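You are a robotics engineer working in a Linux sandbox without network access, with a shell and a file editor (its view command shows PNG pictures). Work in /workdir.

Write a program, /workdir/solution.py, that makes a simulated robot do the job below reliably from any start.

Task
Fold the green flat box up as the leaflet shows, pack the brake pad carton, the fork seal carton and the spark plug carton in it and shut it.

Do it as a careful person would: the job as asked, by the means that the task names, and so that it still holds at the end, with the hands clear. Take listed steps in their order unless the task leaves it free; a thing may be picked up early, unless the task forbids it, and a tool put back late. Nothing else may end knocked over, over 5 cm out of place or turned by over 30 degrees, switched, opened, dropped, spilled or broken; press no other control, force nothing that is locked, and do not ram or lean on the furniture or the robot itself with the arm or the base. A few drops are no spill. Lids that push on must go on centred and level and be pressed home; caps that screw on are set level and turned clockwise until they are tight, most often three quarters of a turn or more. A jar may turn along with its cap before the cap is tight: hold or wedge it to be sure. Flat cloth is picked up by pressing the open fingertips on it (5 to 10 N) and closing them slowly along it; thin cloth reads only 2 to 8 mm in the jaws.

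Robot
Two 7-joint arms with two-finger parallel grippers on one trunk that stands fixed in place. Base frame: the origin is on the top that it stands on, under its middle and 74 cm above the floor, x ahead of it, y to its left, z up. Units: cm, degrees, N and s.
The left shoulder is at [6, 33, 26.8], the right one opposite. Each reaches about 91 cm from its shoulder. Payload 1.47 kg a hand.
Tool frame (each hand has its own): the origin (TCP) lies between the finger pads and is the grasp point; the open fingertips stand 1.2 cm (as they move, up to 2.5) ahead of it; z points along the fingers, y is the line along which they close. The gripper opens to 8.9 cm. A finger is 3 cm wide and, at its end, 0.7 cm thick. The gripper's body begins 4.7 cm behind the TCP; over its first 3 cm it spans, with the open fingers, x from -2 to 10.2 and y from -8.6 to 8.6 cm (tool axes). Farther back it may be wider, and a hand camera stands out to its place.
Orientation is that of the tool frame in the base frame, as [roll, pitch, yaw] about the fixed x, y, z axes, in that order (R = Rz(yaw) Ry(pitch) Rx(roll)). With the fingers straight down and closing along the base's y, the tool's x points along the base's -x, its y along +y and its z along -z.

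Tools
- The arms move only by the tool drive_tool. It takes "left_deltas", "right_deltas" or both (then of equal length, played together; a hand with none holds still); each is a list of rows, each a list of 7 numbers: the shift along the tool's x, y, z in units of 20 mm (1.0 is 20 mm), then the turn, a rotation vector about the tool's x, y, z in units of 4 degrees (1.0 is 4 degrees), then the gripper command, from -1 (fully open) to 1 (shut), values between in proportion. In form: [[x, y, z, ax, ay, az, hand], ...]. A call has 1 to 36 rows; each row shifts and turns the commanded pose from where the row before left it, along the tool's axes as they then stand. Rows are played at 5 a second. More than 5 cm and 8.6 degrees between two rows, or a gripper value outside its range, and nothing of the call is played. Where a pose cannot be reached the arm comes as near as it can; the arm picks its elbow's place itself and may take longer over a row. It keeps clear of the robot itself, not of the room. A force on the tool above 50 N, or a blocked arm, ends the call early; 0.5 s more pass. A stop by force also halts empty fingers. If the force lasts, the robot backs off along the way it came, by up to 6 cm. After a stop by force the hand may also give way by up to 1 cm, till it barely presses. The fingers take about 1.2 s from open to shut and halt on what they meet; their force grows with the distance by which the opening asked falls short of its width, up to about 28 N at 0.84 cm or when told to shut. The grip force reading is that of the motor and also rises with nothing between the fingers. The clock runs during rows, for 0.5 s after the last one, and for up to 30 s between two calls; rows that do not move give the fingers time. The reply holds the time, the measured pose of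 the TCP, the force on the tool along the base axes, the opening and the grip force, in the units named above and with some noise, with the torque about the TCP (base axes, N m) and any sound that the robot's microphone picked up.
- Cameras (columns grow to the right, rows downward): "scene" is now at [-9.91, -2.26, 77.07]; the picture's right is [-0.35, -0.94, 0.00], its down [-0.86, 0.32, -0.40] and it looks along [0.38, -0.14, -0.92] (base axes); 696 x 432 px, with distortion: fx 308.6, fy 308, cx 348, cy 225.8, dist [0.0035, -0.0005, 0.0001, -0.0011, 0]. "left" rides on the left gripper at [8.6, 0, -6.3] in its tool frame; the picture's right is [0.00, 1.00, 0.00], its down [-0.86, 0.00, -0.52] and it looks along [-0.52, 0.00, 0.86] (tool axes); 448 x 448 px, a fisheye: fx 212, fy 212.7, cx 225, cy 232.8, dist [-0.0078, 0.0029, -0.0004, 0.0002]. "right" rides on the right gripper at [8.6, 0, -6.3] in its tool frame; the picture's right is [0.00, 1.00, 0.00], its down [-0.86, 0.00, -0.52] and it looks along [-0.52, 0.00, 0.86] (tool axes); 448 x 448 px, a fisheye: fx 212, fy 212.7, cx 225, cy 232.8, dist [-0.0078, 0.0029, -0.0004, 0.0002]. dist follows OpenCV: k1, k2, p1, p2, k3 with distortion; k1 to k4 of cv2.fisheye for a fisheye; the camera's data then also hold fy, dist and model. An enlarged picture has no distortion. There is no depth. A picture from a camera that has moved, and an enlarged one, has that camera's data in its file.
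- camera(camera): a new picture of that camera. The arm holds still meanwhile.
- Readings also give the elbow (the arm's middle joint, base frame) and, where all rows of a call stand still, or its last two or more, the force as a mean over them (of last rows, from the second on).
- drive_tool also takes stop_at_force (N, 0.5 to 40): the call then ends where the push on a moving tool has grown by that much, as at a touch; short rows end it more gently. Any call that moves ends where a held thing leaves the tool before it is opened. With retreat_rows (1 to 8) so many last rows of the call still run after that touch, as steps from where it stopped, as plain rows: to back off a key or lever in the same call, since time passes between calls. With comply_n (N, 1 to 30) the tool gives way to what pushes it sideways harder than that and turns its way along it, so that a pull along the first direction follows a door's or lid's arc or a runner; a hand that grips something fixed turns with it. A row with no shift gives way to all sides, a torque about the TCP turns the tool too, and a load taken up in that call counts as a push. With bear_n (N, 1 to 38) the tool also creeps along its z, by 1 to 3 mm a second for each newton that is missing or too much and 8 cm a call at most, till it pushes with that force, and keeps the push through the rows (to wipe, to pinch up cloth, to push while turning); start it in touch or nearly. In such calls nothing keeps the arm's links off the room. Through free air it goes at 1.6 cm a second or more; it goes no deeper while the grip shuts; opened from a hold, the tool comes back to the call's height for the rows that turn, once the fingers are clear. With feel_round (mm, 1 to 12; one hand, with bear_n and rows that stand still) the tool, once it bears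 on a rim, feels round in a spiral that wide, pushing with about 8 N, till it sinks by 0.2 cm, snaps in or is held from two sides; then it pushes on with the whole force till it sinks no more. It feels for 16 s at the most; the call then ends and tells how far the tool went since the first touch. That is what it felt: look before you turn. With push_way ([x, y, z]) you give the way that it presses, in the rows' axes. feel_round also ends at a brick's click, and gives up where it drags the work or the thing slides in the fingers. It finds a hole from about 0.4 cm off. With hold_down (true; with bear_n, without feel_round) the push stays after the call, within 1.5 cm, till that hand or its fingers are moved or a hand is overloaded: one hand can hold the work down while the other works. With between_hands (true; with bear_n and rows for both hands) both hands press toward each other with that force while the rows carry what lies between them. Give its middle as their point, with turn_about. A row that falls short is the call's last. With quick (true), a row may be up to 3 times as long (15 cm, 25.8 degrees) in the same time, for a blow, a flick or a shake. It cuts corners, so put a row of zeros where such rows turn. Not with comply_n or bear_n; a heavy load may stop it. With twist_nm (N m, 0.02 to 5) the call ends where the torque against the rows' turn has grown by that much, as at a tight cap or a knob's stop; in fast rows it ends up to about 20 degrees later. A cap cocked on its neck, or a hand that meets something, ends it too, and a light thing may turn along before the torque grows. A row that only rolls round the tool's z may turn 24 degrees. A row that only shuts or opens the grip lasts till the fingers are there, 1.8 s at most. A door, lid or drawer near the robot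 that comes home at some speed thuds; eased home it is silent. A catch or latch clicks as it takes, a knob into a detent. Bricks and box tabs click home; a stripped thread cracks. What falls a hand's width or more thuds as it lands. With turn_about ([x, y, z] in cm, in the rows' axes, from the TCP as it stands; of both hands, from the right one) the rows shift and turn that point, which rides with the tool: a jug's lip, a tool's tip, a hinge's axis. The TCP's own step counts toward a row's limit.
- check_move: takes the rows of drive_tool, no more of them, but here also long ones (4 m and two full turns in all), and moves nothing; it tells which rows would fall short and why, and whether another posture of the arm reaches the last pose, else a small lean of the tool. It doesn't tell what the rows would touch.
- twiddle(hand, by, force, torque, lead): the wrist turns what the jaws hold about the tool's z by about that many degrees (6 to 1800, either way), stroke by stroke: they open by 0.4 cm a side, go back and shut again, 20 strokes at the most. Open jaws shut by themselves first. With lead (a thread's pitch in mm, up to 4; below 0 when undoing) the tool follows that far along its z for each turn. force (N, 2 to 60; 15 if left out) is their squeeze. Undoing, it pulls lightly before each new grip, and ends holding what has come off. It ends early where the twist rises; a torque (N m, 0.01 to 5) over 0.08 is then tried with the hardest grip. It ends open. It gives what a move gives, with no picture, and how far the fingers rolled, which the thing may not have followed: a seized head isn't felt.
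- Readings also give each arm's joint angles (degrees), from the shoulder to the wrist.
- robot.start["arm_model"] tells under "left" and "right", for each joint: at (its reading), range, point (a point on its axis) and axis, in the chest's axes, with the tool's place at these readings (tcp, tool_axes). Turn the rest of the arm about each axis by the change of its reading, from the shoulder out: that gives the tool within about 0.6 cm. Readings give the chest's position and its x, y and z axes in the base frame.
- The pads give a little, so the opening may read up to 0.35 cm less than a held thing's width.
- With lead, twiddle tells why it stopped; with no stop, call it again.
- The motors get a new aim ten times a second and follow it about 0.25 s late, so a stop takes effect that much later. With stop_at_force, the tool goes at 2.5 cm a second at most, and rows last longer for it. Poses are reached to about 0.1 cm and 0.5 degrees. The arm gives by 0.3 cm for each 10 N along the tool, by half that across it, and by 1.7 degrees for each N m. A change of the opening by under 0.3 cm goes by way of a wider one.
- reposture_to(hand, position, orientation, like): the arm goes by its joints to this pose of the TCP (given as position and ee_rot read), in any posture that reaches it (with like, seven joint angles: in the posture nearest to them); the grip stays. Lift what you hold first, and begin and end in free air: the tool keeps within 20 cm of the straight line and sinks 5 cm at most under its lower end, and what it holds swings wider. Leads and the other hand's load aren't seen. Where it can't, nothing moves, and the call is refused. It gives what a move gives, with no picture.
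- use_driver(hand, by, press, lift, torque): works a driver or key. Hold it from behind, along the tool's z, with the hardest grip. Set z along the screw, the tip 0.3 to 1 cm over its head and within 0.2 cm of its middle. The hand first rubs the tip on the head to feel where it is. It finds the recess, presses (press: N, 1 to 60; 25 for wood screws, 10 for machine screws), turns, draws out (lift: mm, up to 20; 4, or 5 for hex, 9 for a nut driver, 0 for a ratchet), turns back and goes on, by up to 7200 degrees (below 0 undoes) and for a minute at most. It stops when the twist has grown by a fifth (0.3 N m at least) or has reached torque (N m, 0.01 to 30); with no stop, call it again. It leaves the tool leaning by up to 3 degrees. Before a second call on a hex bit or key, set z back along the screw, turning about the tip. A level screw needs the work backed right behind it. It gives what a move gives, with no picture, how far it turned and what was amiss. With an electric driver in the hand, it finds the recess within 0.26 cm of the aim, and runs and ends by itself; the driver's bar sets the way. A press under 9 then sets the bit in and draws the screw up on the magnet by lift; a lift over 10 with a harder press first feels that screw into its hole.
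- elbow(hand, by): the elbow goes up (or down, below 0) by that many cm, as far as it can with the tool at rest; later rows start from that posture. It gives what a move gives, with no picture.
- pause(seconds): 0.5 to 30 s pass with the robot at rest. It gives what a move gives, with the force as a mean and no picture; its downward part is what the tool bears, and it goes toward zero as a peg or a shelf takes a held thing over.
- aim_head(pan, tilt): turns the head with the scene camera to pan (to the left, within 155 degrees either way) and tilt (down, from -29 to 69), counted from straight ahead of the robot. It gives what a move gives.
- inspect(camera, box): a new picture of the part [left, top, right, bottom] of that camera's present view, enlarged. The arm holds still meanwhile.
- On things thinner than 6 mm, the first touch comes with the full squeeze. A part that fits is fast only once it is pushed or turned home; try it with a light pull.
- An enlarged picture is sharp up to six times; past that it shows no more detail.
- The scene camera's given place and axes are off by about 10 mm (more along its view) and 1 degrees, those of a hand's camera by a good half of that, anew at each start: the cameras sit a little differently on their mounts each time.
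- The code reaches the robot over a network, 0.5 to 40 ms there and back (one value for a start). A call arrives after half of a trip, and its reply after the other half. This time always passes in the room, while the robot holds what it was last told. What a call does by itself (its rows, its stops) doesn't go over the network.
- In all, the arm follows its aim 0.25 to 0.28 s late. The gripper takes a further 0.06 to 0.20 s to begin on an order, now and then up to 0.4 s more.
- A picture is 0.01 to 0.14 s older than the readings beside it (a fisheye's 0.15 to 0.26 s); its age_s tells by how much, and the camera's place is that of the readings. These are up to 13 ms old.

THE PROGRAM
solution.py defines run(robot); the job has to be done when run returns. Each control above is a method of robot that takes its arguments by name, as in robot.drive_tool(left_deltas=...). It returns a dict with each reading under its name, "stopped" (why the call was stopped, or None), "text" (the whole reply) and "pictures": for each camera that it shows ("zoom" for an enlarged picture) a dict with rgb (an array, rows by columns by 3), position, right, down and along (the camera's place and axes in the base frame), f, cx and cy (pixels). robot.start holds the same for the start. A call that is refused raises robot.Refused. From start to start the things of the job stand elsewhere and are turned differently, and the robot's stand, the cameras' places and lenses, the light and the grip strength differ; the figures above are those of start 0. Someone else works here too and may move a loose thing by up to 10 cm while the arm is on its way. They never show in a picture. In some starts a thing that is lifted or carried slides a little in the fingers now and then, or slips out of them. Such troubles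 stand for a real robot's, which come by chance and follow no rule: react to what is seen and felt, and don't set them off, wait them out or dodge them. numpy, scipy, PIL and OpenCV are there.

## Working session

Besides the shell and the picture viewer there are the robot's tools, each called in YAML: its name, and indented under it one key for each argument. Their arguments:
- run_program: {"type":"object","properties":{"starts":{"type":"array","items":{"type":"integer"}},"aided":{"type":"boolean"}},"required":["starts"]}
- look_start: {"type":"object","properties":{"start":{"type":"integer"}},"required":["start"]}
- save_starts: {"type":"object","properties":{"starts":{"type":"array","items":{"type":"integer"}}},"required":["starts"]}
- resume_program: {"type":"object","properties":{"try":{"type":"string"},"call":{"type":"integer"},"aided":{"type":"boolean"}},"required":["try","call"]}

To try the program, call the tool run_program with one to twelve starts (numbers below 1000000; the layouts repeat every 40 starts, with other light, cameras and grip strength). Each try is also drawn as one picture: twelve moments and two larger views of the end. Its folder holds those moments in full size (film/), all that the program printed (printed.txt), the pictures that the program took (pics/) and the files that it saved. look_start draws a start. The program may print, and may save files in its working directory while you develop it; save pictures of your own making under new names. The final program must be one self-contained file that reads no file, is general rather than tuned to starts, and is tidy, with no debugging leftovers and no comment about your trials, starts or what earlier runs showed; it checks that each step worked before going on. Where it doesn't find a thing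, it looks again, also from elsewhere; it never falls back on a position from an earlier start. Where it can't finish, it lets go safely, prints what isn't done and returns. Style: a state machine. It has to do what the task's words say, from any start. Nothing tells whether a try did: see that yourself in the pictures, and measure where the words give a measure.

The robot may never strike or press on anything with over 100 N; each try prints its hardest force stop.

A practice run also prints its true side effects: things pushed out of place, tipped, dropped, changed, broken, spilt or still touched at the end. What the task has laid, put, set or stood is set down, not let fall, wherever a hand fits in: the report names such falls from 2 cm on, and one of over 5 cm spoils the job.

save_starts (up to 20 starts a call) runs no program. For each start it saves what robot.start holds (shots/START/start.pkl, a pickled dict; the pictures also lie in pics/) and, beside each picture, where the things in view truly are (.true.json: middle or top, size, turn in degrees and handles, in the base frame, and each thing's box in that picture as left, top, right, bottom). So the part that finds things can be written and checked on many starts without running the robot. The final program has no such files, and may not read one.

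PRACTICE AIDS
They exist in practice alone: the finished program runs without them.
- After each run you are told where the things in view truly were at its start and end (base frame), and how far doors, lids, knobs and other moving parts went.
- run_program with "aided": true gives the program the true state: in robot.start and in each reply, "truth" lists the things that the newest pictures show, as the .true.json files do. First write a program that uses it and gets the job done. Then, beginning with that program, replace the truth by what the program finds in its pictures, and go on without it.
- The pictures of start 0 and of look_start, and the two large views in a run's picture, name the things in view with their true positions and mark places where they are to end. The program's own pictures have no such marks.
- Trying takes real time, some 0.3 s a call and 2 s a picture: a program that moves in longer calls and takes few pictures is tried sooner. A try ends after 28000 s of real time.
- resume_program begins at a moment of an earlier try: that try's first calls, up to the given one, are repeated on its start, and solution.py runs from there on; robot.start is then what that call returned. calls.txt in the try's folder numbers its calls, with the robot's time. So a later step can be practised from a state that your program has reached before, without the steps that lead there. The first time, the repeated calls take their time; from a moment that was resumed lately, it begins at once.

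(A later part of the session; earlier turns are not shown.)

run_program:
  starts: [48,88,128,168,208,248]
  aided: true

```text
start 48: the program crashed; ended at 402 s after 265 calls; force stops 1, the hardest at 50 N; side effects: none; picture: runs/054_start48/film.png
truly, at the start (base frame, cm): green flat box middle [45.3, -57.2, 0.2], turned -42.0 degrees; brake pad carton middle [38.1, -23.2, 1.1], turned 88.0 degrees; green flat box inside top [45.4, -57.1, 0.3], turned -42.0 degrees; fork seal carton middle [49.4, -25.4, 1.0], turned -25.0 degrees; spark plug carton middle [31.3, -40.5, 1.2], turned 74.0 degrees; green flat box left back ear middle [43.4, -41.3, 0.2], turned to 0.0 degrees (shut 90.0, open 0.0); green flat box left side middle [36.4, -49.1, 0.2], turned to 0.0 degrees (shut 90.0, open 0.0); green flat box left lid wing middle [51.1, -34.3, 0.2], turned to 0.0 degrees (shut 90.0, open 0.0); green flat box back wall middle [52.4, -49.4, 0.2], turned to -0.0 degrees (shut 90.0, open 0.0); green flat box left front ear middle [29.2, -57.1, 0.2], turned to -0.0 degrees (shut 90.0, open 0.0); green flat box lid middle [59.1, -41.9, 0.2], turned to 0.0 degrees (shut 90.0, open 0.0); green flat box front wall middle [38.2, -65.1, 0.2], turned to -0.0 degrees (shut 90.0, open 0.0); green flat box wall top middle [36.4, -67.1, 0.2], turned to -0.0 degrees (shut 90.0, open 0.0); green flat box lid flap middle [65.6, -34.8, 0.2], turned to 0.0 degrees (shut 90.0, open 0.0); box leaflet middle [75.3, -17.6, 13.3], turned -45.0 degrees; green flat box inner wall middle [34.6, -69.1, 0.2], turned to 0.0 degrees (shut 90.0, open 0.0)
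truly, at the end (base frame, cm): green flat box middle [33.3, -17.8, 0.2], turned -152.0 degrees; brake pad carton middle [39.1, 18.0, 1.1], turned 88.0 degrees; green flat box inside top [33.4, -17.9, 0.3], turned -152.0 degrees; fork seal carton middle [48.0, 3.1, 1.0], turned -25.0 degrees; spark plug carton middle [24.1, 12.3, 1.2], turned 74.0 degrees; green flat box left side middle [42.0, -13.2, 2.6], turned to 86.2 degrees (shut 90.0, open 0.0); green flat box left back ear middle [43.5, -21.7, 2.7], turned to 82.0 degrees (shut 90.0, open 0.0); green flat box left front ear middle [35.6, -7.3, 2.7], turned to 82.3 degrees (shut 90.0, open 0.0); green flat box back wall middle [38.3, -27.1, 0.2], turned to -0.0 degrees (shut 90.0, open 0.0); green flat box right back ear middle [30.6, -28.4, 2.9], turned to 83.8 degrees (shut 90.0, open 0.0); green flat box front wall middle [28.4, -8.4, 0.2], turned to 0.0 degrees (shut 90.0, open 0.0); green flat box left lid wing middle [52.9, -31.1, 0.2], turned to 0.1 degrees (shut 90.0, open 0.0); green flat box right side middle [24.5, -22.4, 2.5], turned to 81.3 degrees (shut 90.0, open 0.0); green flat box right front ear middle [23.3, -13.9, 3.0], turned to 84.5 degrees (shut 90.0, open 0.0); green flat box wall top middle [27.1, -6.0, 0.2], turned to 0.1 degrees (shut 90.0, open 0.0); green flat box lid middle [43.0, -36.0, 0.2], turned to 0.0 degrees (shut 90.0, open 0.0)
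truly, parts that move: green flat box left back ear turns from 90 (shut) to 0 (open) degrees: 0 at the start, -27.9 to 143 on the way, 82 at the end; green flat box left side turns from 90 (shut) to 0 (open) degrees: 0 at the start, 0 to 146.3 on the way, 86.2 at the end; green flat box left lid wing turns from 90 (shut) to 0 (open) degrees: 0 at the start, 0 to 0.1 on the way, 0.1 at the end; green flat box back wall turns from 90 (shut) to 0 (open) degrees: -0 at the start, -0 to 0.1 on the way, -0 at the end; green flat box left front ear turns from 90 (shut) to 0 (open) degrees: -0 at the start, -27.9 to 145.3 on the way, 82.3 at the end; green flat box lid turns from 90 (shut) to 0 (open) degrees: 0 at the start, -0.1 to 0 on the way, 0 at the end; green flat box front wall turns from 90 (shut) to 0 (open) degrees: -0 at the start, -0 to 0.2 on the way, 0 at the end; green flat box wall top turns from 90 (shut) to 0 (open) degrees: -0 at the start, -0 to 0.1 on the way, 0.1 at the end
loop

start 88: the program crashed; ended at 471 s after 310 calls; force stops 0; side effects: none; picture: runs/054_start88/film.png
truly, at the start (base frame, cm): green flat box middle [45.3, -57.2, 0.2], turned -42.0 degrees; brake pad carton middle [38.1, -23.2, 1.1], turned 88.0 degrees; green flat box inside top [45.4, -57.1, 0.3], turned -42.0 degrees; fork seal carton middle [49.4, -25.4, 1.0], turned -25.0 degrees; spark plug carton middle [31.3, -40.5, 1.2], turned 74.0 degrees; green flat box inner wall middle [34.6, -69.1, 0.2], turned to 0.0 degrees (shut 90.0, open 0.0); green flat box left front ear middle [29.2, -57.1, 0.2], turned to -0.0 degrees (shut 90.0, open 0.0); green flat box wall top middle [36.4, -67.1, 0.2], turned to -0.0 degrees (shut 90.0, open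 0.0); green flat box front wall middle [38.2, -65.1, 0.2], turned to -0.0 degrees (shut 90.0, open 0.0); green flat box left side middle [36.3, -49.1, 0.2], turned to 0.0 degrees (shut 90.0, open 0.0); green flat box right front ear middle [47.0, -73.3, 0.2], turned to -0.0 degrees (shut 90.0, open 0.0); green flat box right side middle [54.3, -65.3, 0.2], turned to 0.0 degrees (shut 90.0, open 0.0); box leaflet middle [75.3, -17.6, 13.3], turned -45.0 degrees
truly, at the end (base frame, cm): green flat box middle [33.1, -17.9, 0.2], turned -152.0 degrees; brake pad carton middle [39.0, 17.9, 1.1], turned 88.0 degrees; green flat box inside top [33.2, -18.1, 0.3], turned -152.0 degrees; fork seal carton middle [48.0, 2.9, 1.0], turned -25.0 degrees; spark plug carton middle [24.1, 11.8, 1.2], turned -106.0 degrees; green flat box left side middle [41.8, -13.3, 2.6], turned to 86.0 degrees (shut 90.0, open 0.0); green flat box left back ear middle [43.2, -21.8, 2.7], turned to 82.4 degrees (shut 90.0, open 0.0); green flat box left front ear middle [35.3, -7.4, 2.8], turned to 80.8 degrees (shut 90.0, open 0.0); green flat box back wall middle [38.0, -27.3, 0.2], turned to -0.0 degrees (shut 90.0, open 0.0); green flat box right back ear middle [30.5, -28.6, 2.9], turned to 81.7 degrees (shut 90.0, open 0.0); green flat box front wall middle [28.1, -8.6, 0.2], turned to 0.1 degrees (shut 90.0, open 0.0); green flat box left lid wing middle [52.6, -31.3, 0.2], turned to 0.1 degrees (shut 90.0, open 0.0); green flat box right side middle [24.3, -22.6, 2.6], turned to 82.8 degrees (shut 90.0, open 0.0); green flat box right front ear middle [22.9, -13.9, 2.9], turned to 80.5 degrees (shut 90.0, open 0.0); green flat box wall top middle [26.9, -6.1, 0.2], turned to 0.5 degrees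 (shut 90.0, open 0.0); green flat box lid middle [42.7, -36.2, 0.2], turned to 0.0 degrees (shut 90.0, open 0.0)
truly, parts that move: green flat box inner wall turns from 90 (shut) to 0 (open) degrees: 0 at the start, -0.6 to 14.3 on the way, -0.6 at the end; green flat box left front ear turns from 90 (shut) to 0 (open) degrees: -0 at the start, -27.1 to 141.3 on the way, 80.8 at the end; green flat box wall top turns from 90 (shut) to 0 (open) degrees: -0 at the start, -0.3 to 15.3 on the way, 0.5 at the end; green flat box front wall turns from 90 (shut) to 0 (open) degrees: -0 at the start, -0 to 10.4 on the way, 0.1 at the end; green flat box left side turns from 90 (shut) to 0 (open) degrees: 0 at the start, 0 to 145.9 on the way, 86 at the end; green flat box right front ear turns from 90 (shut) to 0 (open) degrees: -0 at the start, -37.2 to 141.2 on the way, 80.5 at the end; green flat box right side turns from 90 (shut) to 0 (open) degrees: 0 at the start, 0 to 149 on the way, 82.8 at the end; green flat box left lid wing turns from 90 (shut) to 0 (open) degrees: 0 at the start, 0 to 0.1 on the way, 0.1 at the end
loop

start 128: the program crashed; ended at 487 s after 319 calls; force stops 0; side effects: none; picture: runs/054_start128/film.png
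truly, at the start (base frame, cm): green flat box middle [45.3, -57.2, 0.2], turned -42.0 degrees; brake pad carton middle [38.1, -23.2, 1.1], turned 88.0 degrees; green flat box inside top [45.4, -57.1, 0.3], turned -42.0 degrees; fork seal carton middle [49.4, -25.4, 1.0], turned -25.0 degrees; spark plug carton middle [31.3, -40.5, 1.2], turned 74.0 degrees; green flat box left side middle [36.3, -49.1, 0.2], turned to 0.0 degrees (shut 90.0, open 0.0); green flat box left back ear middle [43.4, -41.3, 0.2], turned to 0.0 degrees (shut 90.0, open 0.0); green flat box back wall middle [52.4, -49.4, 0.2], turned to -0.0 degrees (shut 90.0, open 0.0); green flat box left front ear middle [29.2, -57.1, 0.2], turned to -0.0 degrees (shut 90.0, open 0.0); green flat box front wall middle [38.2, -65.1, 0.2], turned to -0.0 degrees (shut 90.0, open 0.0); green flat box left lid wing middle [51.1, -34.3, 0.2], turned to 0.0 degrees (shut 90.0, open 0.0); green flat box wall top middle [36.4, -67.1, 0.2], turned to -0.0 degrees (shut 90.0, open 0.0); green flat box lid middle [59.1, -41.9, 0.2], turned to 0.0 degrees (shut 90.0, open 0.0); green flat box inner wall middle [34.6, -69.1, 0.2], turned to 0.0 degrees (shut 90.0, open 0.0); green flat box right side middle [54.3, -65.3, 0.2], turned to 0.0 degrees (shut 90.0, open 0.0); green flat box right back ear middle [61.3, -57.5, 0.2], turned to 0.0 degrees (shut 90.0, open 0.0)
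truly, at the end (base frame, cm): green flat box middle [33.2, -17.8, 0.2], turned -152.0 degrees; brake pad carton middle [39.1, 18.0, 1.1], turned 88.0 degrees; green flat box inside top [33.2, -18.0, 0.3], turned -152.0 degrees; fork seal carton middle [47.7, 3.0, 1.0], turned -25.0 degrees; spark plug carton middle [24.1, 12.2, 1.2], turned -106.0 degrees; green flat box left side middle [41.8, -13.2, 2.6], turned to 86.3 degrees (shut 90.0, open 0.0); green flat box left back ear middle [43.3, -21.7, 2.7], turned to 81.8 degrees (shut 90.0, open 0.0); green flat box left front ear middle [35.4, -7.3, 2.7], turned to 82.6 degrees (shut 90.0, open 0.0); green flat box back wall middle [38.2, -27.2, 0.2], turned to -0.0 degrees (shut 90.0, open 0.0); green flat box right back ear middle [30.6, -28.6, 2.9], turned to 80.6 degrees (shut 90.0, open 0.0); green flat box front wall middle [28.2, -8.5, 0.2], turned to 0.0 degrees (shut 90.0, open 0.0); green flat box left lid wing middle [52.8, -31.1, 0.2], turned to 0.0 degrees (shut 90.0, open 0.0); green flat box right side middle [24.4, -22.5, 2.6], turned to 83.1 degrees (shut 90.0, open 0.0); green flat box right front ear middle [23.1, -14.0, 2.9], turned to 83.4 degrees (shut 90.0, open 0.0); green flat box wall top middle [26.9, -6.1, 0.2], turned to 0.5 degrees (shut 90.0, open 0.0); green flat box lid middle [42.9, -36.0, 0.2], turned to 0.0 degrees (shut 90.0, open 0.0)
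truly, parts that move: green flat box left side turns from 90 (shut) to 0 (open) degrees: 0 at the start, 0 to 146.4 on the way, 86.3 at the end; green flat box left back ear turns from 90 (shut) to 0 (open) degrees: 0 at the start, -27.9 to 143.1 on the way, 81.8 at the end; green flat box back wall turns from 90 (shut) to 0 (open) degrees: -0 at the start, -0 to 0.1 on the way, -0 at the end; green flat box left front ear turns from 90 (shut) to 0 (open) degrees: -0 at the start, -27.9 to 144.2 on the way, 82.6 at the end; green flat box front wall turns from 90 (shut) to 0 (open) degrees: -0 at the start, -0 to 11 on the way, 0 at the end; green flat box left lid wing turns from 90 (shut) to 0 (open) degrees: 0 at the start, 0 to 0.1 on the way, 0 at the end; green flat box wall top turns from 90 (shut) to 0 (open) degrees: -0 at the start, -0 to 15.1 on the way, 0.5 at the end; green flat box lid turns from 90 (shut) to 0 (open) degrees: 0 at the start, -0.1 to 0 on the way, 0 at the end
loop

start 168: the program crashed; ended at 372 s after 242 calls; force stops 0; side effects: none; picture: runs/054_start168/film.png
truly, at the start (base frame, cm): green flat box middle [45.3, -57.2, 0.2], turned -42.0 degrees; brake pad carton middle [38.1, -23.2, 1.1], turned 88.0 degrees; green flat box inside top [45.4, -57.1, 0.3], turned -42.0 degrees; fork seal carton middle [49.4, -25.4, 1.0], turned -25.0 degrees; spark plug carton middle [31.3, -40.5, 1.2], turned 74.0 degrees; green flat box left side middle [36.3, -49.1, 0.2], turned to 0.0 degrees (shut 90.0, open 0.0); green flat box left front ear middle [29.2, -57.1, 0.2], turned to -0.0 degrees (shut 90.0, open 0.0); green flat box front wall middle [38.2, -65.1, 0.2], turned to -0.0 degrees (shut 90.0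, open 0.0); green flat box left back ear middle [43.4, -41.3, 0.2], turned to 0.0 degrees (shut 90.0, open 0.0); green flat box wall top middle [36.4, -67.1, 0.2], turned to -0.0 degrees (shut 90.0, open 0.0); green flat box back wall middle [52.4, -49.4, 0.2], turned to -0.0 degrees (shut 90.0, open 0.0); green flat box inner wall middle [34.6, -69.1, 0.2], turned to 0.0 degrees (shut 90.0, open 0.0); box leaflet middle [75.3, -17.6, 13.3], turned -45.0 degrees; green flat box right side middle [54.3, -65.3, 0.2], turned to 0.0 degrees (shut 90.0, open 0.0); green flat box left lid wing middle [51.1, -34.3, 0.2], turned to 0.0 degrees (shut 90.0, open 0.0); green flat box right front ear middle [47.0, -73.3, 0.2], turned to -0.0 degrees (shut 90.0, open 0.0)
truly, at the end (base frame, cm): green flat box middle [33.2, -17.9, 0.2], turned -152.0 degrees; brake pad carton middle [39.0, 18.0, 1.1], turned 88.0 degrees; green flat box inside top [33.3, -18.1, 0.3], turned -152.0 degrees; fork seal carton middle [48.0, 3.0, 1.0], turned -25.0 degrees; spark plug carton middle [24.0, 12.0, 1.2], turned -106.0 degrees; green flat box left side middle [41.8, -13.3, 2.6], turned to 85.8 degrees (shut 90.0, open 0.0); green flat box left back ear middle [43.3, -21.8, 2.7], turned to 82.3 degrees (shut 90.0, open 0.0); green flat box left front ear middle [35.4, -7.4, 2.8], turned to 81.7 degrees (shut 90.0, open 0.0); green flat box back wall middle [38.2, -27.2, 0.2], turned to 0.0 degrees (shut 90.0, open 0.0); green flat box right back ear middle [30.6, -28.6, 2.9], turned to 82.6 degrees (shut 90.0, open 0.0); green flat box front wall middle [28.2, -8.6, 0.2], turned to 0.0 degrees (shut 90.0, open 0.0); green flat box left lid wing middle [52.8, -31.2, 0.2], turned to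 0.0 degrees (shut 90.0, open 0.0); green flat box right side middle [24.4, -22.6, 2.6], turned to 82.9 degrees (shut 90.0, open 0.0); green flat box right front ear middle [23.1, -14.1, 2.9], turned to 83.5 degrees (shut 90.0, open 0.0); green flat box wall top middle [26.9, -6.2, 0.2], turned to 0.3 degrees (shut 90.0, open 0.0); green flat box lid middle [42.9, -36.1, 0.2], turned to -0.0 degrees (shut 90.0, open 0.0)
truly, parts that move: green flat box left side turns from 90 (shut) to 0 (open) degrees: 0 at the start, 0 to 145.4 on the way, 85.8 at the end; green flat box left front ear turns from 90 (shut) to 0 (open) degrees: -0 at the start, -25.5 to 142.5 on the way, 81.7 at the end; green flat box front wall turns from 90 (shut) to 0 (open) degrees: -0 at the start, -0 to 0.4 on the way, 0 at the end; green flat box left back ear turns from 90 (shut) to 0 (open) degrees: 0 at the start, -25.5 to 143.5 on the way, 82.3 at the end; green flat box wall top turns from 90 (shut) to 0 (open) degrees: -0 at the start, -0 to 0.3 on the way, 0.3 at the end; green flat box back wall turns from 90 (shut) to 0 (open) degrees: -0 at the start, -0.2 to 0.1 on the way, 0 at the end; green flat box inner wall turns from 90 (shut) to 0 (open) degrees: 0 at the start, 0 to 0 on the way, -0 at the end; green flat box right side turns from 90 (shut) to 0 (open) degrees: 0 at the start, 0 to 147.2 on the way, 82.9 at the end
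loop

start 208: the program ran to its end; ended at 1081 s after 741 calls; force stops 0; side effects: none; picture: runs/054_start208/film.png
truly, at the start (base frame, cm): green flat box middle [45.3, -57.2, 0.2], turned -42.0 degrees; brake pad carton middle [38.1, -23.2, 1.1], turned 88.0 degrees; green flat box inside top [45.4, -57.1, 0.3], turned -42.0 degrees; fork seal carton middle [49.4, -25.4, 1.0], turned -25.0 degrees; spark plug carton middle [31.3, -40.5, 1.2], turned 74.0 degrees; green flat box left side middle [36.3, -49.1, 0.2], turned to 0.0 degrees (shut 90.0, open 0.0); green flat box left front ear middle [29.2, -57.1, 0.2], turned to -0.0 degrees (shut 90.0, open 0.0); green flat box left back ear middle [43.4, -41.3, 0.2], turned to 0.0 degrees (shut 90.0, open 0.0); green flat box front wall middle [38.2, -65.1, 0.2], turned to -0.0 degrees (shut 90.0, open 0.0); green flat box wall top middle [36.4, -67.1, 0.2], turned to -0.0 degrees (shut 90.0, open 0.0); green flat box back wall middle [52.4, -49.4, 0.2], turned to -0.0 degrees (shut 90.0, open 0.0); green flat box inner wall middle [34.6, -69.1, 0.2], turned to 0.0 degrees (shut 90.0, open 0.0); green flat box left lid wing middle [51.1, -34.3, 0.2], turned to 0.0 degrees (shut 90.0, open 0.0); box leaflet middle [75.3, -17.6, 13.3], turned -45.0 degrees; green flat box lid middle [59.1, -41.9, 0.2], turned to 0.0 degrees (shut 90.0, open 0.0); green flat box right side middle [54.3, -65.3, 0.2], turned to 0.0 degrees (shut 90.0, open 0.0)
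truly, at the end (base frame, cm): green flat box middle [33.1, -20.5, 0.2], turned -123.0 degrees; brake pad carton middle [30.2, -20.9, 1.4], turned -122.0 degrees; green flat box inside top [33.3, -20.6, 0.3], turned -123.0 degrees; fork seal carton middle [38.2, -17.8, 1.3], turned -122.0 degrees; spark plug carton middle [34.5, -25.6, 1.5], turned -122.0 degrees; green flat box wall top middle [26.5, -16.2, 5.0], turned to 85.9 degrees (shut 90.0, open 0.0); green flat box right back ear middle [36.2, -30.8, 2.6], turned to 82.5 degrees (shut 90.0, open 0.0); green flat box left back ear middle [43.8, -19.0, 2.6], turned to 81.8 degrees (shut 90.0, open 0.0); green flat box right side middle [27.9, -28.6, 2.6], turned to 89.0 degrees (shut 90.0, open 0.0); green flat box left side middle [38.4, -12.3, 2.6], turned to 89.3 degrees (shut 90.0, open 0.0); green flat box inner wall middle [26.9, -16.5, 2.6], turned to 93.2 degrees (shut 90.0, open 0.0); green flat box front wall middle [26.3, -16.1, 2.6], turned to 89.4 degrees (shut 90.0, open 0.0); green flat box back wall middle [42.0, -26.2, 0.2], turned to -0.0 degrees (shut 90.0, open 0.0); green flat box right front ear middle [22.9, -21.9, 2.6], turned to 89.6 degrees (shut 90.0, open 0.0); green flat box lid middle [49.8, -31.2, 3.7], turned to 27.3 degrees (shut 90.0, open 0.0); green flat box right lid wing middle [44.4, -38.5, 5.4], turned to 94.8 degrees (shut 90.0, open 0.0)
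truly, parts that move: green flat box left side turns from 90 (shut) to 0 (open) degrees: 0 at the start, -0.2 to 135.8 on the way, 89.3 at the end; green flat box left front ear turns from 90 (shut) to 0 (open) degrees: -0 at the start, -2.7 to 143.1 on the way, 89.6 at the end; green flat box left back ear turns from 90 (shut) to 0 (open) degrees: 0 at the start, -2.7 to 142.9 on the way, 81.8 at the end; green flat box front wall turns from 90 (shut) to 0 (open) degrees: -0 at the start, -0 to 90.9 on the way, 89.4 at the end; green flat box wall top turns from 90 (shut) to 0 (open) degrees: -0 at the start, -0.4 to 97.7 on the way, 85.9 at the end; green flat box back wall turns from 90 (shut) to 0 (open) degrees: -0 at the start, -0.3 to 0.9 on the way, -0 at the end; green flat box inner wall turns from 90 (shut) to 0 (open) degrees: 0 at the start, -0.9 to 109.5 on the way, 93.2 at the end; green flat box left lid wing turns from 90 (shut) to 0 (open) degrees: 0 at the start, 0 to 160.1 on the way, 94.3 at the end

start 248: the program crashed; ended at 472 s after 314 calls; force stops 0; side effects: none; picture: runs/054_start248/film.png
truly, at the start (base frame, cm): green flat box middle [45.3, -57.2, 0.2], turned -42.0 degrees; brake pad carton middle [38.1, -23.2, 1.1], turned 88.0 degrees; green flat box inside top [45.4, -57.1, 0.3], turned -42.0 degrees; fork seal carton middle [49.4, -25.4, 1.0], turned -25.0 degrees; spark plug carton middle [31.3, -40.5, 1.2], turned 74.0 degrees; green flat box left side middle [36.3, -49.1, 0.2], turned to 0.0 degrees (shut 90.0, open 0.0); green flat box left back ear middle [43.4, -41.3, 0.2], turned to 0.0 degrees (shut 90.0, open 0.0); green flat box left front ear middle [29.2, -57.1, 0.2], turned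 to -0.0 degrees (shut 90.0, open 0.0); green flat box left lid wing middle [51.1, -34.3, 0.2], turned to 0.0 degrees (shut 90.0, open 0.0); green flat box back wall middle [52.4, -49.4, 0.2], turned to -0.0 degrees (shut 90.0, open 0.0); green flat box front wall middle [38.2, -65.1, 0.2], turned to -0.0 degrees (shut 90.0, open 0.0); green flat box lid middle [59.1, -41.9, 0.2], turned to 0.0 degrees (shut 90.0, open 0.0); green flat box wall top middle [36.4, -67.1, 0.2], turned to -0.0 degrees (shut 90.0, open 0.0); green flat box inner wall middle [34.6, -69.1, 0.2], turned to 0.0 degrees (shut 90.0, open 0.0); green flat box lid flap middle [65.6, -34.8, 0.2], turned to 0.0 degrees (shut 90.0, open 0.0); green flat box right side middle [54.3, -65.3, 0.2], turned to 0.0 degrees (shut 90.0, open 0.0)
truly, at the end (base frame, cm): green flat box middle [33.1, -17.8, 0.2], turned -152.0 degrees; brake pad carton middle [38.9, 17.9, 1.1], turned 88.0 degrees; green flat box inside top [33.2, -18.0, 0.3], turned -152.0 degrees; fork seal carton middle [48.1, 3.1, 1.0], turned -25.0 degrees; spark plug carton middle [24.0, 12.2, 1.2], turned 74.0 degrees; green flat box left back ear middle [43.4, -21.7, 2.8], turned to 80.7 degrees (shut 90.0, open 0.0); green flat box left side middle [41.9, -13.2, 2.6], turned to 84.1 degrees (shut 90.0, open 0.0); green flat box right back ear middle [30.5, -28.6, 2.9], turned to 80.5 degrees (shut 90.0, open 0.0); green flat box inner wall middle [25.6, -3.7, 0.2], turned to -0.7 degrees (shut 90.0, open 0.0); green flat box back wall middle [38.1, -27.2, 0.2], turned to 0.0 degrees (shut 90.0, open 0.0); green flat box right side middle [24.3, -22.5, 2.5], turned to 82.0 degrees (shut 90.0, open 0.0); green flat box wall top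 middle [26.9, -6.1, 0.2], turned to 0.6 degrees (shut 90.0, open 0.0); green flat box left front ear middle [35.4, -7.3, 2.8], turned to 81.5 degrees (shut 90.0, open 0.0); green flat box right front ear middle [23.1, -14.1, 2.9], turned to 85.4 degrees (shut 90.0, open 0.0); green flat box front wall middle [28.1, -8.5, 0.2], turned to 0.0 degrees (shut 90.0, open 0.0); green flat box lid middle [42.8, -36.0, 0.2], turned to -0.0 degrees (shut 90.0, open 0.0)
truly, parts that move: green flat box left side turns from 90 (shut) to 0 (open) degrees: 0 at the start, 0 to 142.7 on the way, 84.1 at the end; green flat box left back ear turns from 90 (shut) to 0 (open) degrees: 0 at the start, -18.3 to 141.2 on the way, 80.7 at the end; green flat box left front ear turns from 90 (shut) to 0 (open) degrees: -0 at the start, -18.3 to 143.4 on the way, 81.5 at the end; green flat box left lid wing turns from 90 (shut) to 0 (open) degrees: 0 at the start, 0 to 0 on the way, 0 at the end; green flat box back wall turns from 90 (shut) to 0 (open) degrees: -0 at the start, -0.3 to 0.1 on the way, 0 at the end; green flat box front wall turns from 90 (shut) to 0 (open) degrees: -0 at the start, -0 to 9.7 on the way, 0 at the end; green flat box lid turns from 90 (shut) to 0 (open) degrees: 0 at the start, -0.1 to 0.2 on the way, -0 at the end; green flat box wall top turns from 90 (shut) to 0 (open) degrees: -0 at the start, -0.4 to 16.1 on the way, 0.6 at the end
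loop
```

```bash
cd /workdir; cat /tmp/load.txt | paste - - - | cut -c1-130 | tail -22; cat runs/054_start208/log.txt | cut -c1-170
```

```text
23:19:16	Mem:            3987         293        3768          13          97        3693	0.14 0.50 0.52 3/124 6428
23:21:16	Mem:            3987         808        3084          13         316        3178	1.25 0.79 0.63 2/146 6490
23:23:16	Mem:            3987         999        2846          13         364        2987	1.28 0.94 0.70 3/146 6496
23:25:16	Mem:            3987         806        3018          13         385        3180	1.26 1.06 0.79 4/146 6502
23:27:16	Mem:            3987         783        3022          13         405        3203	1.46 1.26 0.90 2/146 6509
23:29:17	Mem:            3987         790        2999          13         420        3196	1.63 1.37 0.99 2/147 6516
23:31:17	Mem:            3987         779        2981          13         452        3208	1.44 1.40 1.05 2/146 6522
23:33:17	Mem:            3987         740        2992          13         480        3246	1.89 1.55 1.14 2/142 6528
23:35:17	Mem:            3987         719        3021          13         472        3268	1.35 1.48 1.17 4/138 6553
23:37:17	Mem:            3987         533        3193          13         486        3453	1.31 1.42 1.19 2/128 6568
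23:39:17	Mem:            3987         517        3201          13         494        3469	1.18 1.37 1.19 3/124 6591
23:41:17	Mem:            3987         478        3237          13         497        3509	1.17 1.34 1.20 4/126 6599
23:43:17	Mem:            3987         506        3194          13         512        3480	1.06 1.25 1.18 2/126 6605
23:45:17	Mem:            3987         438        3257          13         518        3549	1.12 1.20 1.17 3/125 6612
23:47:17	Mem:            3987         508        3180          13         525        3479	1.05 1.15 1.16 2/125 6618
23:49:17	Mem:            3987         505        3174          13         534        3481	1.00 1.10 1.13 3/125 6624
23:51:17	Mem:            3987         478        3200          13         534        3508	1.00 1.06 1.11 2/125 6631
23:53:17	Mem:            3987         674        2848          13         692        3312	1.37 1.14 1.13 4/125 6685
t0 #0 == clear_way right side [ 45.3 -57.2 -42. ]
t24 #13 == clear_way right side [ 45.3 -57.2 -42. ]
t31 #18 == clear_way right side [ 45.3 -57.2 -42. ]
t51 #32 == clear_way right side [ 45.3 -57.2 -42. ]
t71 #45 == slide right side [ 45.3 -57.2 -42. ]
t86 #56 == slide right side [ 39.7 -46.9 -42. ]
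t97 #66 == fold right side [ 37.6 -43.7 -42. ]
 edge t118 r tip[15.4 -0.1 0 ] F[10 -0 3] H[-6 1 14] | d[0.4 -0.2] 
 prised t120 r tip[15 -0.2 1.1] F[14 0 -3] H[-7 2 16] | d[0.2 -0.2] RS=13
 edge t130 r tip[15.3 -0.1 0.1] F[11 -2 2] H[-4 1 15] | d[0.3 -0.2] RS=1
 prised t134 r tip[14.4 -0.1 2.6] F[11 -2 1] H[-6 1 16] | d[0.2 -0.2] RS=33
 set t137 r tip[16.3 0 0.6] F[0 -0 0] H[-6 0 16] | d[0.2 -0.2] RS=11
 felt 152 9.4 t145 r tip[7.4 -0.1 2.4] F[5 -0 9] H[-5 0 15] | d[0.2 -0.2] RBE=-13 RFE=-13 RS=141
 held t151 r tip[7.2 -0 2.1] F[5 -1 11] H[-6 -0 14] | d[0.2 -0.2] RBE=-28 RFE=-28 RS=147
 left t154 r tip[12.8 -0 8.9] F[-0 -1 1] H[-7 0 15] | d[0.2 -0.2] RBE=-12 RFE=-12 RS=86
t154 #106 == slide left side [ 37.6 -43.7 -42. ]
t171 #115 == fold left side [  38.8  -39.2 -102. ]
 edge t193 l tip[-15.1 0.2 0 ] F[-11 -2 4] H[4 -1 12] | d[-0 0.1] 
 prised t195 l tip[-14.9 0.3 0.8] F[-10 0 -1] H[4 -0 14] | d[0.1 0.1] LS=9
 edge t204 l tip[-14.9 0.1 0 ] F[-10 -2 4] H[5 -1 14] | d[0.1 0.1] LS=1
 prised t208 l tip[-14.1 0.2 2.5] F[-12 -1 2] H[7 -1 12] | d[0.2 0.1] LS=32
 set t212 l tip[-16.2 -0 0.7] F[-0 0 1] H[4 0 14] | d[0.1 0.1] LS=11
 felt 152 -0.1 t220 l tip[-7 0 1.8] F[-0 0 2] H[4 1 13] | d[0.4 0.3] 
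 edge t245 l tip[-14.8 0.4 0.1] F[-9 -0 4] H[1 -0 13] | d[0.3 0.3] LS=6
 prised t248 l tip[-14.5 0.4 1.1] F[-8 2 -1] H[4 -0 14] | d[0.4 0.2] LS=19
 no edge t264 l tip[-14.7 -0.1 0 ] F[-10 -4 7] H[3 -1 13] | d[0.4 0.2] LS=6
 set t268 l tip[-16.3 -0.2 0.1] F[6 -0 14] H[3 0 13] | d[0.3 0.3] 
 felt 152 -0.0 t275 l tip[-8 0 1.4] F[-0 0 -0] H[3 -1 15] | d[0.3 0.3] 
 edge t287 l tip[-14.7 0.1 0 ] F[-10 -3 4] H[3 -0 15] | d[0.3 0.3] 
 prised t289 l tip[-14.3 0.2 1.1] F[-10 -0 1] H[3 -0 13] | d[0.5 0.3] LS=19
 edge t298 l tip[-14.6 0 0 ] F[-11 -3 5] H[5 -0 12] | d[0.5 0.3] LS=7
 prised t302 l tip[-13.5 0.1 2.5] F[-9 -2 -0] H[5 1 13] | d[0.5 0.3] LS=39
 set t306 l tip[-16.2 -0.1 0.6] F[-0 1 1] H[5 1 14] | d[0.5 0.3] LS=15
 felt 152 3.7 t313 l tip[-6.9 0.1 3 ] F[-1 -1 3] H[5 1 12] | d[0.5 0.3] LS=132
 held t320 l tip[-6.9 0.2 2.7] F[-2 -1 4] H[4 1 13] | d[0.5 0.3] LBE=-3 LFE=-3 LS=136
 left t322 l tip[-13.4 0.1 9 ] F[0 -0 -0] H[4 1 12] | d[0.5 0.3] LBE=-1 LFE=-1 LS=80
t322 #221 == fold left front ear [  38.8  -39.2 -102. ]
 held t335 l tip[-6.6 -6 1.5] F[1 -1 1] H[0 -0 11] | d[0.5 0.3] LFE=143
 left t337 l tip[-7.9 -11.1 9 ] F[0 -0 -0] H[0 -0 12] | d[0.5 0.3] LFE=82 LS=78
t337 #228 == fold right front ear [  38.8  -39.2 -102. ]
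 held t361 r tip[6.6 -6.1 1.6] F[-1 0 0] H[-1 2 8] | d[-0.3 0.2] RFE=146 RS=79
 left t364 r tip[ 7.9 -11.2 9.1] F[0 -1 0] H[-2 1 9] | d[-0.3 0.2] RFE=84
t364 #242 == fold right back ear [  39.   -39.8 -104. ]
 held t388 r tip[6.5 6 1.5] F[-0 0 1] H[-0 -2 9] | d[0.1 0 ] RBE=145 RS=84
 left t389 r tip[7.8 10.8 9 ] F[0 1 -0] H[-1 -1 9] | d[0.1 0 ] RBE=83
t389 #256 == slide left back ear [  39.2  -39.5 -105. ]
t407 #265 == fold left back ear [  33.1  -18.  -152. ]
 held t431 r tip[-6.6 6 1.5] F[1 -0 -0] H[-1 -1 9] | d[0 0] LBE=143
 left t433 r tip[-7.8 11.1 9 ] F[1 -1 -0] H[-1 -0 8] | d[0 0] LBE=82
t433 #278 == fold front wall [  33.1  -18.  -152. ]
 edge t454 r tip[-0.1 -18.8 0.1] F[-1 -10 2] H[0 4 14] | d[0 0.1] 
 prised t459 r tip[-0.1 -17.6 3.9] F[ 1 -10 2] H[1 5 12] | d[-0 0.1] FW=9 IW=14 WT=15
 set t463 r tip[ 0 -20.1 0.7] F[-0 -0 0] H[0 4 13] | d[0 0.1] FW=0 IW=-0 WT=-0
 felt 160 0.1 t472 r tip[0 -5.2 5.7] F[-1 0 -0] H[-0 3 14] | d[0 0.1] 
 edge t483 r tip[-0 -18.8 0.1] F[ 2 -11 3] H[-0 4 14] | d[0 0.1] 
 prised t488 r tip[-0 -17.5 3.8] F[ 1 -10 3] H[-0 5 12] | d[-0 0.1] FW=9 IW=14 WT=15
 set t491 r tip[ 0.1 -20.1 0.7] F[-0 -1 0] H[-1 4 13] | d[-0 0.1] FW=0 IW=-0 WT=-0
 felt 160 -0.1 t501 r tip[0 -5.2 5.9] F[-1 1 0] H[-1 4 14] | d[-0 0.1] 
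 edge t509 r tip[-0.1 -18.8 0 ] F[ 2 -10 1] H[1 3 14] | d[-0 0.1] 
 prised t514 r tip[-0.1 -17.5 3.9] F[-1 -10 3] H[-0 6 13] | d[-0 0.1] FW=9 IW=14 WT=15
 set t518 r tip[ 0 -20.1 0.8] F[-1 0 1] H[-1 4 12] | d[-0 0.1] FW=0 IW=-0 WT=0
 felt 160 0.1 t527 r tip[0 -5.3 5.8] F[1 -0 1] H[-2 4 14] | d[-0 0.1] 
fold: the front wall did not come off the table
t531 #345 == slide front wall [  33.1  -17.8 -152. ]
t546 #353 == fold front wall [  33.  -18. -152.]
 edge t567 r tip[-0 -18.8 0 ] F[2 -9 4] H[0 3 16] | d[-0.1 0 ] LS=80
 prised t572 r tip[-0 -17.6 3.8] F[ 1 -10 3] H[1 7 13] | d[-0 0.1] FW=9 IW=13 WT=15
 set t575 r tip[ 0.1 -20 0.7] F[-0 0 -0] H[1 4 14] | d[-0 0.1] FW=0 IW=-1 WT=0
 felt 160 0.0 t585 r tip[0.1 -5.3 5.8] F[0 0 0] H[-0 3 16] | d[-0.1 0 ] 
 edge t593 r tip[-0.1 -18.8 0.1] F[1 -8 2] H[-1 2 15] | d[-0.1 0 ] 
 prised t598 r tip[-0.2 -17.5 3.9] F[1 -9 3] H[1 3 14] | d[-0.1 0.2] FW=9 IW=14 RS=82 WT=16
 set t602 r tip[-0 -20 0.8] F[0 0 -0] H[0 4 16] | d[-0 0.1] FW=0 IW=-1 WT=1
 felt 160 -0.1 t611 r tip[0 -5.4 5.8] F[1 -0 0] H[-1 3 16] | d[-0 0.1] 
 edge t620 r tip[-0.1 -18.7 0.1] F[2 -9 4] H[-0 3 15] | d[-0 0.1] 
 prised t626 r tip[-0.1 -17.4 3.8] F[ 2 -11 3] H[-0 5 14] | d[-0.1 0.2] FW=8 IW=14 WT=17
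 set t629 r tip[ 0.1 -20.1 0.7] F[0 -1 -0] H[-1 5 14] | d[-0.1 0.2] FW=0 IW=-1 WT=2
 felt 160 -0.0 t638 r tip[-0 -5.2 5.7] F[0 0 0] H[-1 5 15] | d[-0.1 0.2] WT=16
fold: the front wall did not come off the table
t642 #417 == fold front wall [  33.   -17.9 -152. ]
 edge t657 r tip[-0.1 -19.4 0.1] F[ 0 -10 3] H[-1 4 13] | d[0 0] IW=1
 prised t662 r tip[-0.1 -17.1 3.8] F[-0 -5 2] H[-1 4 14] | d[0 0] FW=7 IW=12 WT=42
 set t666 r tip[-0 -20 0.7] F[-0 1 -0] H[0 4 14] | d[0 0] FW=0 IW=1 WT=18
 felt 160 6.8 t676 r tip[-0 -5.3 6.1] F[-0 2 7] H[-0 4 13] | d[0 0] FW=91 IW=30 LFE=97 RFE=96 WT=45
 shut 5.2 t676 r tip[-0.1 -5.4 5.3] F[2 2 8] H[-1 3 14] | d[0 0] FW=87 LFE=93 LS=85 RFE=93 RS=85 WT=65
 shut 4.4 t677 r tip[-0.1 -5.5 4.6] F[2 2 7] H[-0 3 13] | d[0 0] LFE=89 LS=88 RFE=89 RS=88 WT=83
 shut 3.7 t679 r tip[-0 -4.3 3.8] F[0 0 4] H[-1 3 15] | d[0 0] FW=90 IW=26 LFE=94 RFE=94 WT=89
 shut 3.0 t680 r tip[-0.1 -4.5 3.2] F[-1 1 5] H[0 3 14] | d[0 0] IW=28 LFE=92 LS=90 RFE=92 RS=90 WT=97
 shut 2.4 t680 r tip[-0.1 -4.6 2.7] F[0 1 6] H[-0 3 13] | d[0 0] IW=36
 released t683 r tip[0.1 -9.9 11.3] F[0 0 -0] H[0 3 14] | d[-0 -0.1] FW=50 IW=16 LFE=82 LS=80 RFE=84 RS=87 WT=51
 up t689 r tip[0 -6.6 5 ] F[0 -5 -0] H[-0 2 14] w6.0 | d[-0 -0.1] FW=78 IW=18 LFE=87 RFE=88 WT=55
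 open 172 t690 r tip[-0.1 -6.9 4.5] F[5 -7 8] H[-0 2 14] w5.8 | d[-0 -0.1] FW=71 IW=23 WT=64
 open 188 t691 r tip[-0.1 -6.8 3.8] F[2 -8 6] H[1 2 14] w5.4 | d[-0 -0.1] FW=69 IW=28 LFE=89 LS=84 WT=74
 open 203 t692 r tip[-0.1 -6.7 3.3] F[2 -5 3] H[1 3 14] w5.2 | d[-0 -0.1] FW=71 IW=32 LFE=91 LS=88 RS=88 WT=78
 open 217 t693 r tip[-0.1 -6.5 3 ] F[-2 -0 2] H[-0 2 13] w5.2 | d[-0 -0.1] FW=78 IW=36 LFE=96 LS=90 RFE=92
 open 230 t694 r tip[-0.1 -6.7 2.6] F[-1 -1 4] H[-0 2 14] w5.0 | d[-0 -0.1] FW=80 IW=51 LFE=92 RFE=89 WT=70
 open 242 t696 r tip[-0.1 -6.9 2.1] F[-2 5 2] H[0 1 15] w4.4 | d[0 -0.1] FW=82 IW=90 LFE=89 WT=41
 low t697 r tip[0.1 -7.5 1.4] F[0 -3 0] H[-1 0 14] w1.9 | d[0 -0.1] FW=89 IW=101 LS=88 WT=65
 pinched t700 r tip[0.1 -7.9 1.4] F[0 -2 -1] H[0 3 14] w0.9 | d[0.1 -0 ] IW=109 WT=71
 w 0 0.3 t701 r tip[0.1 -7.8 1.5] F[-1 -5 0] H[0 1 14] w0.9 | d[0.1 -0 ] 
 w 0.4 0 t702 r tip[0 -8 1.5] F[-2 5 -3] H[-0 -1 16] w0.9 | d[0.1 -0.2] t1 
 w -0.8 0 t704 r tip[-0 -7.7 1.6] F[2 -8 -1] H[1 5 14] w0.9 | d[0 0.1] t1 
 w 0.4 -0.5 t705 r tip[-0 -7.8 1.4] F[3 -0 3] H[-1 5 13] w0.9 | d[0 0.1] 
 w 0 -0.3 t706 r tip[-0 -7.8 1.4] F[5 1 5] H[-1 4 13] w0.9 | d[0 0.1] 
 opened t708 r tip[-0.1 -7.8 1.5] F[-0 -0 1] H[-0 5 13] w3.0 | d[0 0] IW=107
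 left t709 r tip[-0 -7.8 11 ] F[0 0 -0] H[-1 4 14] w3.0 | d[0 0] 
   TEXT heard: click, click
 top 8 t714 r tip[-0.1 -7.7 5.1] F[4 -0 8] H[-0 4 13] | d[0 0] IW=98 WT=81
 top 16 t715 r tip[-0.1 -7.7 5.1] F[5 1 15] H[0 4 15] | d[0 0] 
 top 24 t717 r tip[-0.2 -7.7 5.1] F[9 0 23] H[-1 4 13] | d[0 0] IW=93 WT=86
 left t718 r tip[-0 -7.6 9.2] F[1 0 0] H[-1 4 14] | d[0 0] 
t718 #477 == fold left lid wing [  33.   -17.9 -152. ]
 edge t751 r tip[-13.8 22.4 0.1] F[-11 0 2] H[4 0 14] | d[0 0.1] 
 prised t753 r tip[-13.4 22.4 0.9] F[-11 2 -1] H[6 -0 15] | d[0.2 0.1] LLW=12
 edge t761 r tip[-13.6 22.2 0.1] F[-10 0 2] H[6 -0 14] | d[0.2 0.1] LLW=1
 prised t765 r tip[-12.7 22.2 2.2] F[-10 0 1] H[6 -1 15] | d[0.4 0 ] LLW=34
 set t768 r tip[-15 22.2 0.8] F[-0 0 0] H[7 -1 15] | d[0.3 0.1] LLW=12
 felt 163 4.5 t776 r tip[-7.2 22.2 1.2] F[-1 -0 3] H[6 -0 16] | d[0.3 0.1] LLW=154
 held t782 r tip[-7 22.2 1 ] F[-2 1 2] H[6 -0 14] | d[0.3 0.1] LLW=160
 left t784 r tip[-12.3 22.1 8.7] F[-1 -0 0] H[6 -2 15] | d[0.3 0.1] LLW=94
t784 #525 == slide right lid wing [  32.9  -17.8 -152. ]
t802 #535 == fold right lid wing [  33.1  -20.8 -122. ]
 edge t822 r tip[14 22.1 0 ] F[10 -2 5] H[-3 0 13] | d[0.1 0.2] LS=90
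 prised t824 r tip[13.6 22.1 0.8] F[10 1 -1] H[-5 -2 14] | d[-0.1 0.2] RLW=11
 edge t832 r tip[13.7 22.2 0.1] F[11 0 4] H[-5 -1 15] | d[-0.1 0.2] RLW=1
 prised t836 r tip[13 22.2 1.9] F[13 2 2] H[-8 -4 14] | d[-0.2 0.1] RLW=30
 set t839 r tip[14.9 22.3 0.6] F[-0 -1 1] H[-5 -1 13] | d[-0.1 0.2] RLW=11
 felt 163 4.4 t847 r tip[7 22.3 1.1] F[1 -0 4] H[-5 -1 14] | d[-0.1 0.2] RLW=158
 held t853 r tip[7 22.3 1 ] F[1 0 4] H[-6 -1 13] | d[-0 0.2] RLW=160
 left t855 r tip[12.5 22.2 8.8] F[-0 -0 0] H[-5 -1 13] | d[-0 0.2] RLW=95
t855 #573 == fold lid flap [  33.1  -20.8 -122. ]
 edge t866 r tip[0.1 33.1 0 ] F[-2 11 2] H[-2 -3 15] | d[-0.1 0.2] 
 prised t868 r tip[0.2 32.7 1 ] F[-0 11 -1] H[-1 -6 16] | d[-0.1 0 ] LF=14
 edge t877 r tip[0.2 32.9 0 ] F[1 10 2] H[-1 -6 16] | d[-0.1 0 ] LF=1
 prised t880 r tip[0.2 32.1 2.2] F[0 10 2] H[-1 -6 16] | d[-0.1 0 ] LF=35
 set t884 r tip[0 34 0.7] F[0 -0 0] H[-0 -5 15] | d[-0.1 0 ] LF=13
 felt 172 5.2 t892 r tip[-0 26.2 0.8] F[1 -0 5] H[-0 -5 16] | d[-0.1 0 ] LF=167
 held t898 r tip[-0 26.1 0.6] F[1 2 6] H[-1 -6 15] | d[-0.1 0 ] LF=172
 left t900 r tip[-0 31.3 8.8] F[-0 -0 1] H[-0 -6 16] | d[-0.1 0 ] LF=102
t900 #606 == fold cartons [  33.1  -20.8 -122. ]
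t961 #646 == fold lid [  33.1  -20.8 -122. ]
 edge t982 r tip[-0 29.9 0.1] F[0 6 2] H[-1 -4 13] | d[0 0] 
 prised t989 r tip[0.1 28.8 6 ] F[-1 7 1] H[-1 -5 13] | d[0 0] L=12
 path t990 r tip[0.1 28.5 6.8] F[1 8 2] H[-2 -4 13] | d[0.1 -0.1] L=14
 path t991 r tip[0.1 27.1 9 ] F[2 7 2] H[-1 -4 14] | d[0.1 -0.1] L=29
 path t992 r tip[0.1 25.4 10.9] F[2 5 2] H[-2 -5 14] | d[0.1 -0.1] L=42
 path t993 r tip[0.1 23.5 12.5] F[1 4 2] H[-1 -4 13] | d[0.1 -0.1] L=52
 path t994 r tip[-0 21.3 13.9] F[3 3 2] H[-1 -5 13] | d[0.1 -0.1] L=62
 path t996 r tip[0 18.7 15 ] F[0 2 2] H[-1 -4 13] | d[0.1 -0.1] L=71
 path t997 r tip[-0.1 16.3 16.1] F[0 1 0] H[-1 -4 14] | d[0.1 -0.1] L=73
 path t998 r tip[0 13.5 16.9] F[1 -0 -0] H[-2 -5 12] | d[0 0] L=27
 path t999 r tip[0 10.7 17.4] F[1 -1 -0] H[-1 -4 14] | d[0 0] 
 path t1000 r tip[-0 8.4 17 ] F[0 0 0] H[-0 -3 13] | d[0 0] 
 path t1001 r tip[0 7 16.8] F[-0 0 0] H[-1 -5 14] | d[0 0] 
 path t1002 r tip[-0 5.6 16.5] F[0 -1 -0] H[-1 -5 14] | d[0 0] 
 path t1003 r tip[0 4.3 16 ] F[-0 0 -1] H[0 -4 14] | d[0 0] 
 alone t1007 r tip[-0 4.3 16 ] F[-1 0 -1] H[0 0 -0] | d[0.1 -0.1] 
 130 t1008 r tip[0 1.8 14.5] F[1 1 0] H[-1 -0 0] | d[0.1 -0.1] 
 140 t1010 r tip[0 0.1 13.1] F[0 -1 -1] H[-0 1 0] | d[0.1 -0.1] 
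 150 t1011 r tip[0 -0.9 11.2] F[1 -0 1] H[-1 0 -1] | d[0.1 -0.1] 
 157 t1012 r tip[0 -1.4 9.9] F[-0 -0 0] H[0 -0 0] | d[0.1 -0.1] 
 163 t1013 r tip[0 -1.6 8.7] F[-0 -0 0] H[0 -1 0] | d[0.1 -0.1] 
 168 t1014 r tip[-0 -1.8 7.6] F[-0 0 -0] H[-1 -0 -0] | d[0.1 -0.1] 
 173 t1014 r tip[0 -1.9 6.6] F[-1 0 -1] H[1 0 0] | d[0.1 -0.1] 
 177 t1015 r tip[0.1 -1.9 5.8] F[0 -0 -0] H[-0 0 0] | d[0.1 -0.1] 
 180 t1016 r tip[0 -1.8 5.2] F[0 1 -1] H[1 -1 0] | d[0.1 -0.1] 
 pressed t1019 r tip[-0 -1.8 4 ] F[-0 -0 -0] H[0 -0 0] | d[0.1 -0.1] 
 forward t1021 r tip[-0 -3.3 4 ] F[0 0 -1] H[0 0 0] | d[0.1 -0.1] 
 up 1 t1028 r tip[0 -3.3 5 ] F[-0 0 0] H[-1 0 -0] | d[0.1 -0.1] 
 up 4 t1029 r tip[0 -3.3 8 ] F[1 -1 0] H[-0 0 0] | d[0.1 -0.1] 
 back t1032 r tip[0 2.8 15.2] F[-0 0 1] H[-0 -0 0] | d[0.1 -0.1] 
 130 t1033 r tip[0.1 2.7 14.6] F[-0 1 0] H[0 0 -0] | d[0.1 -0.1] 
 140 t1034 r tip[-0 1 13.1] F[-1 -0 -0] H[1 -1 -1] | d[0.1 -0.1] 
 150 t1035 r tip[-0 0 11.2] F[0 -0 -0] H[-0 1 0] | d[0.1 -0.1] 
 157 t1036 r tip[0 -0.5 9.8] F[0 -0 -1] H[-1 -0 1] | d[0.1 -0.1] 
 163 t1037 r tip[-0 -0.8 8.6] F[0 -1 0] H[-1 -0 0] | d[0.1 -0.1] 
 168 t1038 r tip[0 -1 7.6] F[0 -0 -0] H[0 0 0] | d[0.1 -0.1] 
 173 t1039 r tip[0 -1.9 6.6] F[1 0 0] H[1 1 1] | d[0.1 -0.1] 
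 177 t1040 r tip[0 -1.8 5.8] F[-0 -0 -0] H[1 0 -0] | d[0.1 -0.1] 
 180 t1040 r tip[0 -1.8 5.1] F[1 -0 0] H[0 0 -0] | d[0.1 -0.1] 
 pressed t1043 r tip[-0 -1.8 3.9] F[-0 -0 -0] H[0 1 0] | d[0.1 -0.1] 
 forward t1045 r tip[0 -3.4 3.9] F[0 -1 0] H[-0 0 1] | d[0.1 -0.1] 
 up 1 t1052 r tip[0 -3.3 4.9] F[0 0 -0] H[-1 -0 -0] | d[0.1 -0.1] 
 up 4 t1053 r tip[0 -3.3 8 ] F[1 -0 0] H[-1 -1 -0] | d[0.1 -0.1] 
 back t1056 r tip[0.1 2.8 15.2] F[0 1 -0] H[-0 1 -0] | d[0.1 -0.1] 
 130 t1057 r tip[-0 3.5 14.6] F[-0 -0 1] H[1 0 1] | d[0.1 -0.1] 
 140 t1058 r tip[0 1.9 13.1] F[1 -1 0] H[-0 1 -0] | d[0.1 -0.1] 
 150 t1059 r tip[-0 0.8 11.3] F[1 1 0] H[-1 -0 0] | d[0.1 -0.1] 
 157 t1060 r tip[0 0.2 9.8] F[0 -1 0] H[-0 1 1] | d[0.1 -0.1] 
 163 t1061 r tip[0 -0 8.7] F[-0 -1 -0] H[-0 0 -0] | d[0.1 -0.1] 
 168 t1062 r tip[0 -0.2 7.6] F[1 -0 1] H[1 0 -0] | d[0.1 -0.1] 
 173 t1063 r tip[0 -1.9 6.6] F[-0 0 0] H[-1 1 -0] | d[0.1 -0.1] 
 177 t1064 r tip[0.1 -1.9 5.7] F[-0 -0 0] H[0 -1 0] | d[0.1 -0.1] 
 180 t1065 r tip[0 -1.9 5.2] F[1 -0 -0] H[0 -0 -0] | d[0.1 -0.1] 
 pressed t1068 r tip[-0 -1.8 4 ] F[0 0 0] H[1 0 -1] | d[0.1 -0.1] 
 forward t1070 r tip[0 -3.3 3.9] F[0 -0 1] H[-0 0 -0] | d[0.1 -0.1] 
 up 1 t1076 r tip[0 -3.3 5 ] F[0 -0 0] H[-0 1 0] | d[0.1 -0.1] 
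 up 4 t1078 r tip[0 -3.4 8 ] F[-1 1 -1] H[-0 -0 -0] | d[0.1 -0.1] 
 back t1081 r tip[0.1 2.7 15.2] F[-0 -0 -0] H[-0 -0 -0] | d[0.1 -0.1] 
t1081 #741 == finish lid [  33.2  -20.5 -123. ]
```

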